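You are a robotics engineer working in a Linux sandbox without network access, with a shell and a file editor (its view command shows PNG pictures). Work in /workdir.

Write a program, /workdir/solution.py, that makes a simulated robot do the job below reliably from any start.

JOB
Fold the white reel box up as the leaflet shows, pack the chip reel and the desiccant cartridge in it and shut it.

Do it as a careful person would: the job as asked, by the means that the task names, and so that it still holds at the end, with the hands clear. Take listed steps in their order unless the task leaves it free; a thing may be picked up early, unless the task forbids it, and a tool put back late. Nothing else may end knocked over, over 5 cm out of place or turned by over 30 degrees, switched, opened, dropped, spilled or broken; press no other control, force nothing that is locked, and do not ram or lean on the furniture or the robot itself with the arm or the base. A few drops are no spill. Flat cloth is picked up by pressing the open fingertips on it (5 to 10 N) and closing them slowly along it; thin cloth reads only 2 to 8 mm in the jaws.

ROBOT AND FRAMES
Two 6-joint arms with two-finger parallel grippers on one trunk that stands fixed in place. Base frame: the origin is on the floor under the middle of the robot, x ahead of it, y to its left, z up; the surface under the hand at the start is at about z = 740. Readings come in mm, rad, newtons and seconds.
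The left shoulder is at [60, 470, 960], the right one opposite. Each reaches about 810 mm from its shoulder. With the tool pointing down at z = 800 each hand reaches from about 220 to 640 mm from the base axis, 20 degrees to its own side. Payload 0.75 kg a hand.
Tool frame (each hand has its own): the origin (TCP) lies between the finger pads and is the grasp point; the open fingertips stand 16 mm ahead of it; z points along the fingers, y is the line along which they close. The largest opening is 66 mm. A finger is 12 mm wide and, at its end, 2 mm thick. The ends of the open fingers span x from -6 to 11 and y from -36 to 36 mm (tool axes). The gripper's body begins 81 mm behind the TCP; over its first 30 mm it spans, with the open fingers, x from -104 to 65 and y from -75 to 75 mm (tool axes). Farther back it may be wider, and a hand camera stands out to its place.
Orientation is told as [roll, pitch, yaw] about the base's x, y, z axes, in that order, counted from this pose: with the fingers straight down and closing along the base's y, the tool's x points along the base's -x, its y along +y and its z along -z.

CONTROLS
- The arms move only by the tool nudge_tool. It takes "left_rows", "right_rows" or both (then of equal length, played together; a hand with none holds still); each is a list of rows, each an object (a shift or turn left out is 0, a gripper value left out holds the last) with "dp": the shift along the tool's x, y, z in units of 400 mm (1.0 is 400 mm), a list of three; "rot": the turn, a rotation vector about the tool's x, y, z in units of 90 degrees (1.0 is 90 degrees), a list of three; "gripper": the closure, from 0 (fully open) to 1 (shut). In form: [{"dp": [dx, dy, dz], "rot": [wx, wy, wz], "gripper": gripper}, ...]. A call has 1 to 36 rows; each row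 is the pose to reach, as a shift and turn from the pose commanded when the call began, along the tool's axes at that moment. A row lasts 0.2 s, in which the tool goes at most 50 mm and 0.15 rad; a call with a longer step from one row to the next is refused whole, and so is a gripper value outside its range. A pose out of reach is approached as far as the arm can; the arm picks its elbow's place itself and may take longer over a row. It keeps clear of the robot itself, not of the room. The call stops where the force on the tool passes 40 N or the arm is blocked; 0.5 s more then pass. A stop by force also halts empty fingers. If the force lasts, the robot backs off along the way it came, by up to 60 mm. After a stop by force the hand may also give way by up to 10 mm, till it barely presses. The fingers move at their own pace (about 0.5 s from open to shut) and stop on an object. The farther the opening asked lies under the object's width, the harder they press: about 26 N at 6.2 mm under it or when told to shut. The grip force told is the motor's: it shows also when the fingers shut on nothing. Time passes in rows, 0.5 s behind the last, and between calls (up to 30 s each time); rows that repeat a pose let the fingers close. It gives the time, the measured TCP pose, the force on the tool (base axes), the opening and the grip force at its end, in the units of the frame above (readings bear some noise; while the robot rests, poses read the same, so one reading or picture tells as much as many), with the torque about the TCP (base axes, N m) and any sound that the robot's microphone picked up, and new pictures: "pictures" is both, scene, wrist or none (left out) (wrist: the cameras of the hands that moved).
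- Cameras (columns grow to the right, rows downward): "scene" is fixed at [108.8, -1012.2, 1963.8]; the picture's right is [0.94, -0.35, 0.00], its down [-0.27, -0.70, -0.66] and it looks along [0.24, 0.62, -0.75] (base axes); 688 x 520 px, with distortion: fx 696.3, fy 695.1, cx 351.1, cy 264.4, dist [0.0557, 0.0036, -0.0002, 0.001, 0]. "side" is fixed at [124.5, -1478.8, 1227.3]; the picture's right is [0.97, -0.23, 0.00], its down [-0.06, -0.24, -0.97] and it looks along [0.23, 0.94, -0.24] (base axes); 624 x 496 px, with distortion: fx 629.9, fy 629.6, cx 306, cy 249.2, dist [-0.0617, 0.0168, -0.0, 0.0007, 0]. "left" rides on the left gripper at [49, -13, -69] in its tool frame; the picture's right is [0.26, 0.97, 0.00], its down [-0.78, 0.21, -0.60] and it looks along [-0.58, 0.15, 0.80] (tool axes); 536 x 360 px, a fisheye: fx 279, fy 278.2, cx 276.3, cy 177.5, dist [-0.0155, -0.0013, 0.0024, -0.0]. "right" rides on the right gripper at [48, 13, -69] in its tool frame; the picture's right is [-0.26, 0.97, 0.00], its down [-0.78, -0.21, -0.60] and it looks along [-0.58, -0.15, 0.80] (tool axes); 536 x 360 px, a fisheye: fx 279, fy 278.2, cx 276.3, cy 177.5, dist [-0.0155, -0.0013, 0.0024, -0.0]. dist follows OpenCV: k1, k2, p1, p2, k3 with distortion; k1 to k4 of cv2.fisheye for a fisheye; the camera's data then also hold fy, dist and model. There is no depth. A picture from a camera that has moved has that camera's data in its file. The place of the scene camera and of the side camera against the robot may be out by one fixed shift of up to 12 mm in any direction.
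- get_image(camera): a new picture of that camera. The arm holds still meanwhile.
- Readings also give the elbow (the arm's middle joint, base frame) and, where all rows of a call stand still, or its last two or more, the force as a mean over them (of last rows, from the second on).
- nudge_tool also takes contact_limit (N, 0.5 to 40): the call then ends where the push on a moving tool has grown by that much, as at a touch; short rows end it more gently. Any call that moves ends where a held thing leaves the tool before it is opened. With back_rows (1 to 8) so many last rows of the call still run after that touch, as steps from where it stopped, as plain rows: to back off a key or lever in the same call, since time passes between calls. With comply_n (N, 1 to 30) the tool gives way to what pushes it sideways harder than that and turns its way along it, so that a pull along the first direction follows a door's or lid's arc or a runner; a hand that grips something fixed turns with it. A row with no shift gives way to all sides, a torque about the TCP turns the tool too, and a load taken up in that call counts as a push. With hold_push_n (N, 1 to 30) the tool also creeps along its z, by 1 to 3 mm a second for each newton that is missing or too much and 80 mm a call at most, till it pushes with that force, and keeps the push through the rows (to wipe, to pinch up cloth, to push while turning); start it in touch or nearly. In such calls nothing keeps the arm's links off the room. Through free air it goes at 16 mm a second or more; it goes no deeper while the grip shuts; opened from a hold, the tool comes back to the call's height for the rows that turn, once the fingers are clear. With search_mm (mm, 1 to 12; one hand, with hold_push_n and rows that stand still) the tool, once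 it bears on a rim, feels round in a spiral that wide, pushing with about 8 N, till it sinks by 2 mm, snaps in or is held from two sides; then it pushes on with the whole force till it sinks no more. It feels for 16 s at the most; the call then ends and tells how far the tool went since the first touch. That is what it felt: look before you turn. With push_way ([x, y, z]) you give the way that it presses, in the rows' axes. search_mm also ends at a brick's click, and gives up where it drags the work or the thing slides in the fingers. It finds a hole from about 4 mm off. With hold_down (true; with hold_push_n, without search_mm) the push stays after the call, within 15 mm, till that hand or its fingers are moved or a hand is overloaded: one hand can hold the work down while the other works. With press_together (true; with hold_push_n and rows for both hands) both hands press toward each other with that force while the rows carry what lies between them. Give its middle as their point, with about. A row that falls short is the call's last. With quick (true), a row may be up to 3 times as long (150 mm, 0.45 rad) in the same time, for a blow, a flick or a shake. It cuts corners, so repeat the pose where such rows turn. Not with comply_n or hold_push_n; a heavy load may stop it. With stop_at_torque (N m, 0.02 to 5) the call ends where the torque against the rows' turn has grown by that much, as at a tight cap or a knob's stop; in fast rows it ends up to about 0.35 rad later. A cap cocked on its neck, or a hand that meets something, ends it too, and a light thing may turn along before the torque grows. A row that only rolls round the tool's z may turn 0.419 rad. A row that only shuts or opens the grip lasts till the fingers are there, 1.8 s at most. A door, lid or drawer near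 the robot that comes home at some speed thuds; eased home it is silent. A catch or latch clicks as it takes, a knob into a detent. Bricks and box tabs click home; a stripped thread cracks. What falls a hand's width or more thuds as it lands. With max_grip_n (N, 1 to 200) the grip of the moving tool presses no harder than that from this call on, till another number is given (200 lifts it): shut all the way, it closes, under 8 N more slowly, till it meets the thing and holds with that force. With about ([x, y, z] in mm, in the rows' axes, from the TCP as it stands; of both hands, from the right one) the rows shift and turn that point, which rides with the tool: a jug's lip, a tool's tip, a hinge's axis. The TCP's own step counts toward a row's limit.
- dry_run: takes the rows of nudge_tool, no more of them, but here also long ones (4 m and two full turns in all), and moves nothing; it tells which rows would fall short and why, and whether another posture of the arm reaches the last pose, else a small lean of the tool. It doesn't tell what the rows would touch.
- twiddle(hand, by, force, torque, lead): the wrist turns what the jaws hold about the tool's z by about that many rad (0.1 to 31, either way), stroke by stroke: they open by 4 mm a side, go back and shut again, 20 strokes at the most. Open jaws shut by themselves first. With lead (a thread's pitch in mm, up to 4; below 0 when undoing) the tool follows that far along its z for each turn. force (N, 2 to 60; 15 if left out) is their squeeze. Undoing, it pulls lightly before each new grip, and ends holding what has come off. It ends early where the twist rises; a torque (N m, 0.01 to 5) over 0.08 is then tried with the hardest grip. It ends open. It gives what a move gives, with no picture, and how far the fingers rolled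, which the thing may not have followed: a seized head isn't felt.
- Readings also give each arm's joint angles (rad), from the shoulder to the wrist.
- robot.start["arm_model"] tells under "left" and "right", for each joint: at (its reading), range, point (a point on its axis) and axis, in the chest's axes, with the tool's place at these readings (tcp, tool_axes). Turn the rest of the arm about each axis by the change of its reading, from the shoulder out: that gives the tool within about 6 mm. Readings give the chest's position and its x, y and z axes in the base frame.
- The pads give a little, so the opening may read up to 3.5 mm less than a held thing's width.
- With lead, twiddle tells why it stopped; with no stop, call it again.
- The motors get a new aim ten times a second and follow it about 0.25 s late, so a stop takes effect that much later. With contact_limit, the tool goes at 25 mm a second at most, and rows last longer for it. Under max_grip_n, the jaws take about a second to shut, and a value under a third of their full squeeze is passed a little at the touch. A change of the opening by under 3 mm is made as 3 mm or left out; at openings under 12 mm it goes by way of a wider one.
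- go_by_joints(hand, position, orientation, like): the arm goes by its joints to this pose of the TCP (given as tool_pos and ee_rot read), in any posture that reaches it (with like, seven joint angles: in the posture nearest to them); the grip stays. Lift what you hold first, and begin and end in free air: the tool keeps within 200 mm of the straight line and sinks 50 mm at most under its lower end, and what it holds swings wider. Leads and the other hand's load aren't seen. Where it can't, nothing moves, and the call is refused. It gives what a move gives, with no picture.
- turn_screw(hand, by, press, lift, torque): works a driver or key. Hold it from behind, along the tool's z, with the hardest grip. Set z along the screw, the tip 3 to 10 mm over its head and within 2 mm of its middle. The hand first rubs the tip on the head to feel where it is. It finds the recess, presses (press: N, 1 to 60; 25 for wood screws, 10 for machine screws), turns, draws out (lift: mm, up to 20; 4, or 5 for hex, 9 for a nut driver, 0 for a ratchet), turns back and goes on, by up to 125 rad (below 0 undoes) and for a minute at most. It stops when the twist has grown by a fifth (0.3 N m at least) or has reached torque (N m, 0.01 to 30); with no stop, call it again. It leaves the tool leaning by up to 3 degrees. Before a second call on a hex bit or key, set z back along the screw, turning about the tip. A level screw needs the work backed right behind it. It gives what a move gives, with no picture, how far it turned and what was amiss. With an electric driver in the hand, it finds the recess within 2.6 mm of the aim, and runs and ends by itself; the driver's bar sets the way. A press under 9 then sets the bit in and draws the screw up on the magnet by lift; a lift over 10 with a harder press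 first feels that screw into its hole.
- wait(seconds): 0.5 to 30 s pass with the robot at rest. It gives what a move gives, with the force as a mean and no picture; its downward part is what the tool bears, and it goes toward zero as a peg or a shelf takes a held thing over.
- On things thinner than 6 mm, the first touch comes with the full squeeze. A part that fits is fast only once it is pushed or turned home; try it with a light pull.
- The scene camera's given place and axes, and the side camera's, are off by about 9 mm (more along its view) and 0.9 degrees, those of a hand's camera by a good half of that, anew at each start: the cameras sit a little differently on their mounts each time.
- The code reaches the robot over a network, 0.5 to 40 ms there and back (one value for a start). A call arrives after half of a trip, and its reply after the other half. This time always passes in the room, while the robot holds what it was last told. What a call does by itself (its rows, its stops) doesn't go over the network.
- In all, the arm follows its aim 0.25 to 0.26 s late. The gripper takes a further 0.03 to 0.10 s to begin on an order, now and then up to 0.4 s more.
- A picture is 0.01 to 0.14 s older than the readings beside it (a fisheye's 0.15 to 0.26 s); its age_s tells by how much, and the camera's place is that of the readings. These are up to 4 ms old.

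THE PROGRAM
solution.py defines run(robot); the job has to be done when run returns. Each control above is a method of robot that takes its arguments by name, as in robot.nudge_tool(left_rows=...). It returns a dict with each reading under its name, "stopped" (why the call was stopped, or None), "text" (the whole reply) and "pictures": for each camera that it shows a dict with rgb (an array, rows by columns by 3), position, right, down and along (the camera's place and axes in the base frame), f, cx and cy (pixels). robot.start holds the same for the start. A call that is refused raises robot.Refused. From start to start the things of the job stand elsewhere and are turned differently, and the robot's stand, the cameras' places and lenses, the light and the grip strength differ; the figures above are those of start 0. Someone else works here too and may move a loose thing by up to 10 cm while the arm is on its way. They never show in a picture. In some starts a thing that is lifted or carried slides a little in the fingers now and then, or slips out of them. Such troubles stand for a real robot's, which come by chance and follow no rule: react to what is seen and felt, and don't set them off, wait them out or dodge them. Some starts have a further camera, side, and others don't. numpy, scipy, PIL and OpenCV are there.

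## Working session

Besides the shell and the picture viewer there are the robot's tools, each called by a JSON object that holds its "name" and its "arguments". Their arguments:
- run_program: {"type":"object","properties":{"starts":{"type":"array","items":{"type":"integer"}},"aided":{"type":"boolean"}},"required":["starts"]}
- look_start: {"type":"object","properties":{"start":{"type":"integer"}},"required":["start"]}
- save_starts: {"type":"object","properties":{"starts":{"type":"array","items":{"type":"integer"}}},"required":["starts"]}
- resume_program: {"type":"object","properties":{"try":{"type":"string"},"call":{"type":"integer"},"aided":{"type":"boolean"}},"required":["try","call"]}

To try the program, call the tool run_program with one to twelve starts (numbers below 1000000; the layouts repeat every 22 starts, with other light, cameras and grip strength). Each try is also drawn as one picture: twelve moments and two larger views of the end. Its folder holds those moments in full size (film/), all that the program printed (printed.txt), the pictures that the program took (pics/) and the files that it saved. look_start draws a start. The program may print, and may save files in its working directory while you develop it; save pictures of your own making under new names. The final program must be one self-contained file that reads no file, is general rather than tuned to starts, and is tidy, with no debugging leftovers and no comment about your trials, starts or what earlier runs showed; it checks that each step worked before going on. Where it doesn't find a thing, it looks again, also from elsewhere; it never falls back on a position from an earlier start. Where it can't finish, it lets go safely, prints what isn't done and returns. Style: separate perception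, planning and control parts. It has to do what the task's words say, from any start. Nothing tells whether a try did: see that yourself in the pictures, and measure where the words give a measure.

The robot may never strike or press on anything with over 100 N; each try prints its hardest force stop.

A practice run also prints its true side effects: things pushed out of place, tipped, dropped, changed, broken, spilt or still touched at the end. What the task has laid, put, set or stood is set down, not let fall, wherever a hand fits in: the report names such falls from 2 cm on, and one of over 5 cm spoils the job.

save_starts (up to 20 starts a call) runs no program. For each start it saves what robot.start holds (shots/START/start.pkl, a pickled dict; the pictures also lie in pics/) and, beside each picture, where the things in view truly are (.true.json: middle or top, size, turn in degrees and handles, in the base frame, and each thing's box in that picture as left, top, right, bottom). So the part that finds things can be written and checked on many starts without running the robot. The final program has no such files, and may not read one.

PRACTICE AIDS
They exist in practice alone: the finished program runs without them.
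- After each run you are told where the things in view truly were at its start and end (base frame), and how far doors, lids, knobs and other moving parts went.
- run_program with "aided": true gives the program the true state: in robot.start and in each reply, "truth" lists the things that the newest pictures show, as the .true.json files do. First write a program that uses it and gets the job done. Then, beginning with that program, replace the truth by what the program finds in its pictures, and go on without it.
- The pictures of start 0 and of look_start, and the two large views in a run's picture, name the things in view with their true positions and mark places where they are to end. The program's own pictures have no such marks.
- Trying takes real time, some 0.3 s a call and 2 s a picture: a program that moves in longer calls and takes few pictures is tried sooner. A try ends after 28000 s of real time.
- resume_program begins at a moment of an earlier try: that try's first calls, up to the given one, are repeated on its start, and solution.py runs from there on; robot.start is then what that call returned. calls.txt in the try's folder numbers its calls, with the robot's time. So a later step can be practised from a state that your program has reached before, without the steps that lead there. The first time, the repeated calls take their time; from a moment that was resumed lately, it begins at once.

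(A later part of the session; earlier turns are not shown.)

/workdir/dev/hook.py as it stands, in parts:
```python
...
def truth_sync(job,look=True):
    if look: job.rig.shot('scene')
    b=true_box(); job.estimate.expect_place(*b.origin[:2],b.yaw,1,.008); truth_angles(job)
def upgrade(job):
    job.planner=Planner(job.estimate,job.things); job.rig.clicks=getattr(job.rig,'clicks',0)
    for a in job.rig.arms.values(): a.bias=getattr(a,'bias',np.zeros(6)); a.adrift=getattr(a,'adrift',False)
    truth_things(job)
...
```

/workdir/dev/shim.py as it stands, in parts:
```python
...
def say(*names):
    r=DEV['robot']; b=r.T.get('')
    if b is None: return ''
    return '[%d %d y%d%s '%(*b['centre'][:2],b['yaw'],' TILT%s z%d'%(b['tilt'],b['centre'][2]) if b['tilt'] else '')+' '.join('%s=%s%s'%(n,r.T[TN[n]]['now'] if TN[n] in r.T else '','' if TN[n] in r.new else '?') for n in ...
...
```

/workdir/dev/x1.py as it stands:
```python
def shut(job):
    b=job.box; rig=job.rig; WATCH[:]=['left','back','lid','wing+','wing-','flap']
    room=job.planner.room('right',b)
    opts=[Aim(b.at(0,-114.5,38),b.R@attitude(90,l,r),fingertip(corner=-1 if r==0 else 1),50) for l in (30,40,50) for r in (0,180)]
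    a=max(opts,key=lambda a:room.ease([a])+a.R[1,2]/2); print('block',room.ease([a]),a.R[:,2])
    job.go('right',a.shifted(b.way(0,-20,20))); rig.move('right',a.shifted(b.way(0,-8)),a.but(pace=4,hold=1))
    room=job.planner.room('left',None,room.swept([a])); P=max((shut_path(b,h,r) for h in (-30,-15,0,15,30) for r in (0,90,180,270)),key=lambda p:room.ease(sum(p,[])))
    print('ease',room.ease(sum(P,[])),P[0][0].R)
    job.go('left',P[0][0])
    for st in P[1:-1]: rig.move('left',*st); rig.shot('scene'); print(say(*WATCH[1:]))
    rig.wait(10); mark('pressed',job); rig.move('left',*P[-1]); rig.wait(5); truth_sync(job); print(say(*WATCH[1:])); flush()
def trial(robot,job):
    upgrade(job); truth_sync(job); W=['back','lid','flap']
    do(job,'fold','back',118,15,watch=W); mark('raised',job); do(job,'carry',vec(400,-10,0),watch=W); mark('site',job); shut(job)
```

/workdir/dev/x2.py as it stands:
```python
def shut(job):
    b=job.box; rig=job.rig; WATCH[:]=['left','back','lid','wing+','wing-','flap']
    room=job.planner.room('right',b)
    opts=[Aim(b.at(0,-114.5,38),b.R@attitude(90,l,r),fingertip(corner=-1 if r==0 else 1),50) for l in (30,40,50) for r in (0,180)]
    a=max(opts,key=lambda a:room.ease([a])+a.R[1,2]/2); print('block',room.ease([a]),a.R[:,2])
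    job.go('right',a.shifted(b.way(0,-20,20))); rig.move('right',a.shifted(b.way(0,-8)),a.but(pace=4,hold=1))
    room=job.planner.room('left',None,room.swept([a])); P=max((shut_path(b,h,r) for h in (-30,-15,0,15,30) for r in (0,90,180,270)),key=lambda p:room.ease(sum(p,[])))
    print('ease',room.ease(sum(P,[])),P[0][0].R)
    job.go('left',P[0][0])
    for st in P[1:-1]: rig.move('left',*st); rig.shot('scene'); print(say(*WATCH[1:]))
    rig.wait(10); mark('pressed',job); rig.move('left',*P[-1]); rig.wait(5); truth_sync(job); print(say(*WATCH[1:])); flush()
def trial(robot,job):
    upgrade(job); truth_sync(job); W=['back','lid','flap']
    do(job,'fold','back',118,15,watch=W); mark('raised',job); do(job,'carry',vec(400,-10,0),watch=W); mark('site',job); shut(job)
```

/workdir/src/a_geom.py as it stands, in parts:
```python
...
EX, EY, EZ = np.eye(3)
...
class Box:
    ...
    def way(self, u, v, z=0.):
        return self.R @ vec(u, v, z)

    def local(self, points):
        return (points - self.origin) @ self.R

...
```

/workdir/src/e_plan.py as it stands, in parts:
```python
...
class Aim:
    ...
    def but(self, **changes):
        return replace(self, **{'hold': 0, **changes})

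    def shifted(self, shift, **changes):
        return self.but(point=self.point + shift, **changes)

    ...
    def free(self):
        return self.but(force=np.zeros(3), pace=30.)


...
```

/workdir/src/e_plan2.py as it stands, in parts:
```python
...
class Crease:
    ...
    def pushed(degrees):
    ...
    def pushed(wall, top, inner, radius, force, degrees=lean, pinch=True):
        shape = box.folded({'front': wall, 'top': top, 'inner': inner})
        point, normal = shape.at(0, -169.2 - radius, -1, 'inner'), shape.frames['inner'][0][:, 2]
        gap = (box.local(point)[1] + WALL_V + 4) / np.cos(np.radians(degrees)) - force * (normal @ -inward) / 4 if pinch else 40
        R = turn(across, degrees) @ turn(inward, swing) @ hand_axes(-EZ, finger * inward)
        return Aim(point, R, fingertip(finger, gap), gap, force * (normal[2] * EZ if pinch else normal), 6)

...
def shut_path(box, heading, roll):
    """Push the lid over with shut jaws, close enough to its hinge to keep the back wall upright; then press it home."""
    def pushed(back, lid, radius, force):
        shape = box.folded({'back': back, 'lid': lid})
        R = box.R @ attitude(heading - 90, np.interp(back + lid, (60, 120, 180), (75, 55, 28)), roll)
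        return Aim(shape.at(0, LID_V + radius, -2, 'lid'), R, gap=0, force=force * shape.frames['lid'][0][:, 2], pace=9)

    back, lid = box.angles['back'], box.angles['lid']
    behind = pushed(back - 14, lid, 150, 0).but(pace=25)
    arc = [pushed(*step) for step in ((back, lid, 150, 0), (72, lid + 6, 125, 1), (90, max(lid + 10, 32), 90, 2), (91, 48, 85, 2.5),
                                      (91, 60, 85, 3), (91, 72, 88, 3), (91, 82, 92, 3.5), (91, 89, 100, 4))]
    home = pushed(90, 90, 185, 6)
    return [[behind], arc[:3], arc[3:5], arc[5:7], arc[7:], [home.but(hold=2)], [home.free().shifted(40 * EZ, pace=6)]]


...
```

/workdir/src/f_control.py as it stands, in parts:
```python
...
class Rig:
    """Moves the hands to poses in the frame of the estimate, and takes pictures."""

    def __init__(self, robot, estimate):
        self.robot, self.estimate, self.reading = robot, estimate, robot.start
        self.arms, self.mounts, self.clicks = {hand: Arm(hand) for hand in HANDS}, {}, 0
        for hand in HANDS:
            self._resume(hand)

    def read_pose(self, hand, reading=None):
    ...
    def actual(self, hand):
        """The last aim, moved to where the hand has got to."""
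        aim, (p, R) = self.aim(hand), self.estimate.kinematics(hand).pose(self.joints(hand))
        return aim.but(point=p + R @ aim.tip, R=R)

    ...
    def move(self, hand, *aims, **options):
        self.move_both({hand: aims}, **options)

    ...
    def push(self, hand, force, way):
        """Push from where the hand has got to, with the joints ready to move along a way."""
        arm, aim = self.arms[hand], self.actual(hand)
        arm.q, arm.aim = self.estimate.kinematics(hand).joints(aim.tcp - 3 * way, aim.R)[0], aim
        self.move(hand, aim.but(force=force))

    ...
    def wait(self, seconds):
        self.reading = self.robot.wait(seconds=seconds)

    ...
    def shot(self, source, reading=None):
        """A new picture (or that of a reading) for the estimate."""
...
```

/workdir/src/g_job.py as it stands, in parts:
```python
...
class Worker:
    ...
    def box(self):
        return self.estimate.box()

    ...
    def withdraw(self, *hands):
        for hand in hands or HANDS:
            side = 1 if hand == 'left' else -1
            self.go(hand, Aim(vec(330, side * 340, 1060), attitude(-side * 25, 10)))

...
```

{"name": "resume_program", "arguments": {"try": "060_start17", "call": 303, "aided": true}}

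```text
start 17: the program ran to its end; ended at 836 s after 23 calls; force stops 0; side effects: ship box front is still touched; picture: runs/064_start17/film.png
truly, at the start (base frame, mm): white reel box middle [413.0, 61.0, 741.0], turned -21.0 degrees; chip reel middle [626.0, -257.0, 835.0], turned 32.0 degrees; white reel box inside top [414.0, 63.0, 743.0], turned -21.0 degrees; desiccant cartridge middle [373.0, 518.0, 748.0], turned 145.0 degrees; white reel box left back ear middle [339.0, 236.0, 741.0], turned to 0.0 degrees (shut 90.0, open 0.0); white reel box back wall middle [462.0, 189.0, 741.0], turned to -0.0 degrees (shut 90.0, open 0.0); white reel box left side middle [290.0, 108.0, 741.0], turned to 0.0 degrees (shut 90.0, open 0.0); white reel box left lid wing middle [396.0, 360.0, 741.0], turned to 0.0 degrees (shut 90.0, open 0.0); white reel box lid middle [509.0, 312.0, 741.0], turned to 0.0 degrees (shut 90.0, open 0.0); white reel box right back ear middle [585.0, 142.0, 741.0], turned to 0.0 degrees (shut 90.0, open 0.0); white reel box right side middle [537.0, 14.0, 741.0], turned to 0.0 degrees (shut 90.0, open 0.0); white reel box left front ear middle [241.0, -20.0, 741.0], turned to -0.0 degrees (shut 90.0, open 0.0); white reel box right lid wing middle [625.0, 272.0, 741.0], turned to 0.0 degrees (shut 90.0, open 0.0); white reel box front wall middle [364.0, -67.0, 741.0], turned to -0.0 degrees (shut 90.0, open 0.0); white reel box lid flap middle [555.0, 432.0, 741.0], turned to 0.0 degrees (shut 90.0, open 0.0); white reel box wall top middle [354.0, -94.0, 741.0], turned to -0.0 degrees (shut 90.0, open 0.0)
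truly, at the end (base frame, mm): white reel box middle [400.0, -14.0, 741.0], turned -2.0 degrees; chip reel middle [626.0, -257.0, 835.0], turned 32.0 degrees; white reel box inside top [400.0, -12.0, 743.0], turned -2.0 degrees; desiccant cartridge middle [373.0, 518.0, 748.0], turned 145.0 degrees; white reel box front wall middle [396.0, -125.0, 767.0], turned to 89.5 degrees (shut 90.0, open 0.0); white reel box wall top middle [396.0, -122.0, 793.0], turned to 81.6 degrees (shut 90.0, open 0.0); white reel box inner wall middle [396.0, -118.0, 768.0], turned to 97.5 degrees (shut 90.0, open 0.0); white reel box left front ear middle [319.0, -119.0, 768.0], turned to 89.6 degrees (shut 90.0, open 0.0); white reel box right front ear middle [473.0, -125.0, 767.0], turned to 89.6 degrees (shut 90.0, open 0.0); white reel box left side middle [293.0, -10.0, 767.0], turned to 88.8 degrees (shut 90.0, open 0.0); white reel box right side middle [506.0, -17.0, 767.0], turned to 90.1 degrees (shut 90.0, open 0.0); white reel box lid flap middle [409.0, 258.0, 943.0], turned to 103.6 degrees (shut 90.0, open 0.0); white reel box left lid wing middle [304.0, 198.0, 868.0], turned to 85.8 degrees (shut 90.0, open 0.0); white reel box right back ear middle [482.0, 94.0, 767.0], turned to 85.9 degrees (shut 90.0, open 0.0); white reel box left back ear middle [325.0, 100.0, 768.0], turned to 84.2 degrees (shut 90.0, open 0.0); reel holder middle [624.0, -258.0, 761.0], turned -58.0 degrees
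truly, parts that move: white reel box left back ear turns from 90 (shut) to 0 (open) degrees: 0 at the start, 0 to 84.4 on the way, 84.2 at the end; white reel box back wall turns from 90 (shut) to 0 (open) degrees: -0 at the start, -0 to 90.5 on the way, 35.7 at the end; white reel box left side turns from 90 (shut) to 0 (open) degrees: 0 at the start, 0 to 89.2 on the way, 88.8 at the end; white reel box left lid wing turns from 90 (shut) to 0 (open) degrees: 0 at the start, 0 to 85.9 on the way, 85.8 at the end; white reel box lid turns from 90 (shut) to 0 (open) degrees: 0 at the start, -2.1 to 34.1 on the way, 14.1 at the end; white reel box right back ear turns from 90 (shut) to 0 (open) degrees: 0 at the start, 0 to 90 on the way, 85.9 at the end; white reel box right side turns from 90 (shut) to 0 (open) degrees: 0 at the start, 0 to 90.3 on the way, 90.1 at the end; white reel box left front ear turns from 90 (shut) to 0 (open) degrees: -0 at the start, -0 to 89.6 on the way, 89.6 at the end
fold [377 -149 y-8 back=36.1? lid=14.2 flap=103.6] n319
   0.73 left nback a0 f1 s0 l32 | (-1,1,-1)85/11/104 | (1,2,-3)90/34/104 | w90/34/104 | (2,2,-1)37/14/104
MARK raised 319 t 814.8
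carry [400 -14 y-2 back=35.7 lid=14.1 flap=103.6] n324
   0.75 right nside- a60 f-1 s0 s[400. -10.   0.] | (0,1,1)36/14/104
MARK site 324 t 830.2
block 0.330733239661163 [ 0.   0.8 -0.6]
ease 0.6184266268567978 [[-1.   0.  -0. ]
 [ 0.   0.3 -1. ]
 [ 0.  -1.  -0.3]]
way:883 < go:1478 < shut:1756 < trial:1761 <run_path>.Unreachable: no clear way for the left hand
```

```bash
cd /workdir && python3 - <<'E'
p='src/e_plan2.py'; s=open(p).read()
s=s.replace("behind = pushed(back - 14, lid, 150, 0).but(pace=25)","behind = pushed(back, lid, 165, 0).shifted(box.way(0, 90, 25), pace=25)")
s=s.replace("((back, lid, 150, 0), (72, lid + 6, 125, 1), (90, max(lid + 10, 32), 90, 2),","((back, lid, 165, 0), (65, lid + 2, 150, 1), (90, max(lid + 10, 30), 100, 2),")
open(p,'w').write(s)
s=open('dev/x2.py').read()
s=s[:s.index("def trial")]+"def trial(robot,job):\n    upgrade(job); truth_sync(job); shut(job)\n"
open('dev/x1.py','w').write(s)
E
dev/mk "pre hook x1" 064_start17 site
```

```text
call 324
```

{"name": "resume_program", "arguments": {"try": "064_start17", "call": 324, "aided": true}}

```text
start 17: the program ran to its end; ended at 873 s after 19 calls; force stops 0; side effects: ship box front is still touched; ship box lid is still touched; picture: runs/065_start17/film.png
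truly, at the start (base frame, mm): white reel box middle [413.0, 61.0, 741.0], turned -21.0 degrees; chip reel middle [626.0, -257.0, 835.0], turned 32.0 degrees; white reel box inside top [414.0, 63.0, 743.0], turned -21.0 degrees; desiccant cartridge middle [373.0, 518.0, 748.0], turned 145.0 degrees; white reel box left back ear middle [339.0, 236.0, 741.0], turned to 0.0 degrees (shut 90.0, open 0.0); white reel box back wall middle [462.0, 189.0, 741.0], turned to -0.0 degrees (shut 90.0, open 0.0); white reel box left side middle [290.0, 108.0, 741.0], turned to 0.0 degrees (shut 90.0, open 0.0); white reel box left lid wing middle [396.0, 360.0, 741.0], turned to 0.0 degrees (shut 90.0, open 0.0); white reel box lid middle [509.0, 312.0, 741.0], turned to 0.0 degrees (shut 90.0, open 0.0); white reel box right back ear middle [585.0, 142.0, 741.0], turned to 0.0 degrees (shut 90.0, open 0.0); white reel box right side middle [537.0, 14.0, 741.0], turned to 0.0 degrees (shut 90.0, open 0.0); white reel box left front ear middle [241.0, -20.0, 741.0], turned to -0.0 degrees (shut 90.0, open 0.0); white reel box right lid wing middle [625.0, 272.0, 741.0], turned to 0.0 degrees (shut 90.0, open 0.0); white reel box front wall middle [364.0, -67.0, 741.0], turned to -0.0 degrees (shut 90.0, open 0.0); white reel box lid flap middle [555.0, 432.0, 741.0], turned to 0.0 degrees (shut 90.0, open 0.0); white reel box wall top middle [354.0, -94.0, 741.0], turned to -0.0 degrees (shut 90.0, open 0.0)
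truly, at the end (base frame, mm): white reel box middle [401.0, -14.0, 741.0], turned -3.0 degrees; chip reel middle [626.0, -257.0, 835.0], turned 32.0 degrees; white reel box inside top [401.0, -12.0, 743.0], turned -3.0 degrees; desiccant cartridge middle [373.0, 518.0, 748.0], turned 145.0 degrees; white reel box front wall middle [396.0, -126.0, 767.0], turned to 89.5 degrees (shut 90.0, open 0.0); white reel box wall top middle [396.0, -123.0, 793.0], turned to 82.0 degrees (shut 90.0, open 0.0); white reel box inner wall middle [396.0, -119.0, 768.0], turned to 97.2 degrees (shut 90.0, open 0.0); white reel box lid flap middle [397.0, -107.0, 818.0], turned to 103.1 degrees (shut 90.0, open 0.0); white reel box lid middle [402.0, -3.0, 816.0], turned to 80.9 degrees (shut 90.0, open 0.0); white reel box right lid wing middle [502.0, -16.0, 797.0], turned to 94.7 degrees (shut 90.0, open 0.0); white reel box left lid wing middle [299.0, -7.0, 797.0], turned to 87.7 degrees (shut 90.0, open 0.0); white reel box right side middle [508.0, -19.0, 767.0], turned to 90.1 degrees (shut 90.0, open 0.0); white reel box left side middle [295.0, -9.0, 767.0], turned to 89.4 degrees (shut 90.0, open 0.0); white reel box back wall middle [406.0, 99.0, 767.0], turned to 86.4 degrees (shut 90.0, open 0.0); white reel box right back ear middle [484.0, 91.0, 767.0], turned to 89.4 degrees (shut 90.0, open 0.0); white reel box left back ear middle [328.0, 98.0, 767.0], turned to 89.4 degrees (shut 90.0, open 0.0)
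truly, parts that move: white reel box left back ear turns from 90 (shut) to 0 (open) degrees: 0 at the start, 0 to 90.1 on the way, 89.4 at the end; white reel box back wall turns from 90 (shut) to 0 (open) degrees: -0 at the start, -0 to 90.5 on the way, 86.4 at the end; white reel box left side turns from 90 (shut) to 0 (open) degrees: 0 at the start, 0 to 89.4 on the way, 89.4 at the end; white reel box left lid wing turns from 90 (shut) to 0 (open) degrees: 0 at the start, 0 to 88 on the way, 87.7 at the end; white reel box lid turns from 90 (shut) to 0 (open) degrees: 0 at the start, -2.1 to 91.5 on the way, 80.9 at the end; white reel box right back ear turns from 90 (shut) to 0 (open) degrees: 0 at the start, 0 to 90.1 on the way, 89.4 at the end; white reel box right side turns from 90 (shut) to 0 (open) degrees: 0 at the start, 0 to 90.3 on the way, 90.1 at the end; white reel box left front ear turns from 90 (shut) to 0 (open) degrees: -0 at the start, -0 to -0 on the way, -0 at the end
block 0.330733239661163 [ 0.   0.8 -0.6]
ease 0.6184266268567978 [[-1.   0.  -0. ]
 [ 0.   0.3 -1. ]
 [ 0.  -1.  -0.3]]
[400 -13 y-2 back=90.5 lid=29.3 wing+=94.8 wing-=85.8 flap=103.6]
[400 -13 y-2 back=90.5 lid=59.8 wing+=94.8 wing-=86.9 flap=103.6]
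[400 -13 y-2 back=90.5 lid=85.1 wing+=94.8 wing-=87.7 flap=103.4]
[400 -13 y-2 back=90.5 lid=91.5 wing+=94.8 wing-=88.0 flap=103.3]
[402 -15 y-3 back=90.5 lid=91.5 wing+=94.7 wing-=88.0 flap=103.1]
MARK pressed 340 t 865.9
[401 -14 y-3 back=86.4 lid=80.9 wing+=94.7 wing-=87.7 flap=103.1]
   (-2,-1,-0)90/29/95/86/104 | (-2,-1,0)90/60/95/87/104 | (-1,3,-6)90/85/95/88/103 | (0,7,-5)90/92/95/88/103 | (8,13,-8)90/92/95/88/103 | w90/92/95/88/103 | (-1,-0,0)86/81/95/88/103 | w86/81/95/88/103
```

```bash
cd /workdir && python3 - <<'E'
import pickle
m=pickle.load(open('runs/065_start17/marks.pkl','rb'))['pressed']['T']
for k in m:
    if k in('lid','lid flap','left lid wing','back wall','chip reel','reel holder','desiccant cartridge'): print(m[k])
E
cat > dev/x1.py <<'E'
def trial(robot,job):
    upgrade(job); rig=job.rig; b=job.box; W=['back','lid','flap','wing+','wing-']
    def rep(t): rig.shot('scene'); print(t,say(*W),b.local(rig.actual('left').point).round(0),rig.reading['left_ft_force'],rig.clicks)
    for F in (6,12,18,23):
        try: rig.push('left',-F*EZ,-EZ); rig.wait(1)
        except Stopped as e: print(e); break
        rep(F)
    rig.wait(30); rig.wait(30); rep('60')
    rig.move('left',rig.actual('left').free().shifted(30*EZ,pace=5)); rep('up'); job.withdraw('left'); rep('away'); job.withdraw('right'); rig.shot('side') if 'side' in robot.start['pictures'] else 0; rep('end')
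E
dev/mk "pre hook x1" 065_start17 pressed
```

```text
{'name': 'chip reel', 'centre': [626.0, -257.0, 835.0], 'size': [178.0, 178.0, 18.0], 'yaw': 32.0, 'tilt': 90, 'foot_top_z': [744.0, 926.0]}
{'name': 'desiccant cartridge', 'centre': [373.0, 518.0, 748.0], 'size': [56.0, 36.0, 17.0], 'yaw': 145.0, 'tilt': 0, 'foot_top_z': [740.0, 757.0]}
{'name': 'white reel box back wall', 'centre': [407.0, 96.0, 767.0], 'moves': 'turns', 'axis': [1.0, -0.05, 0.0], 'pivot': [407.0, 96.0, 741.0], 'now': 90.5, 'shut_open': [90.0, 0.0]}
{'name': 'white reel box left lid wing', 'centre': [299.0, -9.0, 768.0], 'handles': [[298.0, -20.0, 753.0]], 'moves': 'turns', 'axis': [-0.05, -1.0, -0.04], 'pivot': [300.0, -6.0, 789.0], 'now': 88.0, 'shut_open': [90.0, 0.0]}
{'name': 'white reel box lid', 'centre': [402.0, -10.0, 789.0], 'moves': 'turns', 'axis': [1.0, -0.05, 0.0], 'pivot': [407.0, 96.0, 792.0], 'now': 91.5, 'shut_open': [90.0, 0.0]}
{'name': 'white reel box lid flap', 'centre': [397.0, -111.0, 765.0], 'handles': [[397.0, -108.0, 751.0]], 'moves': 'turns', 'axis': [1.0, -0.05, 0.0], 'pivot': [397.0, -117.0, 785.0], 'now': 103.1, 'shut_open': [90.0, 0.0]}
{'name': 'reel holder', 'centre': [624.0, -258.0, 761.0], 'size': [70.0, 124.0, 42.0], 'yaw': -58.0, 'tilt': 0, 'foot_top_z': [740.0, 782.0]}
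call 340
```

{"name": "resume_program", "arguments": {"try": "065_start17", "call": 340, "aided": true}}

```text
start 17: the program ran to its end; ended at 949 s after 21 calls; force stops 0; side effects: none; picture: runs/066_start17/film.png
truly, at the start (base frame, mm): white reel box middle [413.0, 61.0, 741.0], turned -21.0 degrees; chip reel middle [626.0, -257.0, 835.0], turned 32.0 degrees; white reel box inside top [414.0, 63.0, 743.0], turned -21.0 degrees; desiccant cartridge middle [373.0, 518.0, 748.0], turned 145.0 degrees; white reel box left back ear middle [339.0, 236.0, 741.0], turned to 0.0 degrees (shut 90.0, open 0.0); white reel box back wall middle [462.0, 189.0, 741.0], turned to -0.0 degrees (shut 90.0, open 0.0); white reel box left side middle [290.0, 108.0, 741.0], turned to 0.0 degrees (shut 90.0, open 0.0); white reel box left lid wing middle [396.0, 360.0, 741.0], turned to 0.0 degrees (shut 90.0, open 0.0); white reel box lid middle [509.0, 312.0, 741.0], turned to 0.0 degrees (shut 90.0, open 0.0); white reel box right back ear middle [585.0, 142.0, 741.0], turned to 0.0 degrees (shut 90.0, open 0.0); white reel box right side middle [537.0, 14.0, 741.0], turned to 0.0 degrees (shut 90.0, open 0.0); white reel box left front ear middle [241.0, -20.0, 741.0], turned to -0.0 degrees (shut 90.0, open 0.0); white reel box right lid wing middle [625.0, 272.0, 741.0], turned to 0.0 degrees (shut 90.0, open 0.0); white reel box front wall middle [364.0, -67.0, 741.0], turned to -0.0 degrees (shut 90.0, open 0.0); white reel box lid flap middle [555.0, 432.0, 741.0], turned to 0.0 degrees (shut 90.0, open 0.0); white reel box wall top middle [354.0, -94.0, 741.0], turned to -0.0 degrees (shut 90.0, open 0.0)
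truly, at the end (base frame, mm): white reel box middle [399.0, -10.0, 741.0], turned -3.0 degrees; chip reel middle [626.0, -257.0, 835.0], turned 32.0 degrees; white reel box inside top [399.0, -9.0, 743.0], turned -3.0 degrees; desiccant cartridge middle [373.0, 518.0, 748.0], turned 145.0 degrees; white reel box lid flap middle [395.0, -91.0, 862.0], turned to 103.1 degrees (shut 90.0, open 0.0); white reel box wall top middle [394.0, -119.0, 793.0], turned to 82.0 degrees (shut 90.0, open 0.0); white reel box front wall middle [394.0, -122.0, 767.0], turned to 89.5 degrees (shut 90.0, open 0.0); white reel box left back ear middle [326.0, 102.0, 767.0], turned to 89.3 degrees (shut 90.0, open 0.0); white reel box inner wall middle [394.0, -115.0, 768.0], turned to 97.2 degrees (shut 90.0, open 0.0); white reel box back wall middle [404.0, 103.0, 767.0], turned to 84.7 degrees (shut 90.0, open 0.0); white reel box lid middle [400.0, 9.0, 838.0], turned to 70.2 degrees (shut 90.0, open 0.0); white reel box right back ear middle [482.0, 94.0, 767.0], turned to 89.3 degrees (shut 90.0, open 0.0); white reel box left lid wing middle [297.0, 2.0, 821.0], turned to 87.7 degrees (shut 90.0, open 0.0); reel holder middle [624.0, -258.0, 761.0], turned -58.0 degrees
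truly, parts that move: white reel box left back ear turns from 90 (shut) to 0 (open) degrees: 0 at the start, 0 to 90.1 on the way, 89.3 at the end; white reel box back wall turns from 90 (shut) to 0 (open) degrees: -0 at the start, -0 to 90.5 on the way, 84.7 at the end; white reel box left side turns from 90 (shut) to 0 (open) degrees: 0 at the start, 0 to 89.6 on the way, 89.6 at the end; white reel box left lid wing turns from 90 (shut) to 0 (open) degrees: 0 at the start, 0 to 88 on the way, 87.7 at the end; white reel box lid turns from 90 (shut) to 0 (open) degrees: 0 at the start, 0 to 94.4 on the way, 70.2 at the end; white reel box right back ear turns from 90 (shut) to 0 (open) degrees: 0 at the start, 0 to 90.1 on the way, 89.3 at the end; white reel box right side turns from 90 (shut) to 0 (open) degrees: 0 at the start, 0 to 90.1 on the way, 90.1 at the end; white reel box left front ear turns from 90 (shut) to 0 (open) degrees: -0 at the start, -0 to -0 on the way, -0 at the end
6 [402 -15 y-3 back=90.5 lid=91.5 flap=103.1 wing+=94.7 wing-=88.0] [  8. -60.  47.] [0.8, -1.4, 8.2] 2
12 [402 -15 y-3 back=90.2 lid=91.8 flap=103.1 wing+=94.7 wing-=88.0] [  8. -60.  47.] [0.9, -1.1, 15.5] 2
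18 [402 -15 y-3 back=89.9 lid=92.2 flap=103.1 wing+=94.7 wing-=88.0] [  8. -59.  47.] [2.7, -3.8, 22.3] 2
23 [402 -15 y-3 back=87.6 lid=94.4 flap=103.1 wing+=94.7 wing-=88.0] [  8. -57.  47.] [0.2, -1.1, 26.5] 2
60 [401 -14 y-3 back=87.6 lid=94.4 flap=103.1 wing+=94.7 wing-=88.0] [  7. -57.  47.] [1.3, -0.8, 28.9] 2
up [399 -11 y-3 back=86.9 lid=85.1 flap=103.1 wing+=94.7 wing-=87.9] [  7. -58.  78.] [6.7, -9.2, -4.1] 2
away [399 -10 y-3 back=84.7 lid=70.2 flap=103.1 wing+=94.7 wing-=87.7] [-82. 348. 322.] [6.4, -2.9, 2.5] 2
end [399 -10 y-3 back=84.7 lid=70.2 flap=103.1 wing+=94.7? wing-=87.7] [-83. 349. 322.] [6.6, -4.4, 2.6] 2
```

```bash
cd /workdir && ls && wc -l src/*.py dev/*.py
```

```text
__pycache__
dev
pics
runs
shots
solution.py
src
start0
v
   280 src/a_geom.py
   391 src/b_vision.py
   214 src/e_plan.py
   220 src/e_plan2.py
   158 src/e_plan3.py
   191 src/f_control.py
   164 src/g_job.py
    12 dev/an10.py
     5 dev/an11.py
     8 dev/an12.py
     8 dev/an13.py
    22 dev/an3.py
    17 dev/an4.py
    12 dev/an5.py
    14 dev/an6.py
    53 dev/an7.py
    35 dev/an8.py
    29 dev/an9.py
    71 dev/base.py
    18 dev/d1.py
    18 dev/e1.py
    21 dev/e10.py
    21 dev/e11.py
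    29 dev/e12.py
    21 dev/e13.py
    19 dev/e14.py
    31 dev/e15.py
    23 dev/e16.py
    27 dev/e2.py
    18 dev/e3.py
    35 dev/e4.py
    35 dev/e5.py
    36 dev/e6.py
    27 dev/e7.py
    24 dev/e8.py
    16 dev/e9.py
    14 dev/ears.py
    11 dev/f1.py
    37 dev/fake.py
    11 dev/feas.py
    26 dev/geo1.py
    22 dev/grid.py
    46 dev/hook.py
     7 dev/lay.py
    22 dev/lib.py
    68 dev/model.py
   137 dev/mot.py
    32 dev/p0.py
    20 dev/pre.py
    10 dev/sheet.py
    62 dev/shim.py
    30 dev/sides.py
    13 dev/steps.py
    12 dev/t.py
    11 dev/t1.py
    12 dev/tv.py
    76 dev/vis0.py
    31 dev/w1.py
    18 dev/w2.py
    22 dev/w3.py
    33 dev/w4.py
    29 dev/w5.py
    19 dev/w6.py
    25 dev/w7.py
     9 dev/x1.py
    14 dev/x2.py
  3202 total
```

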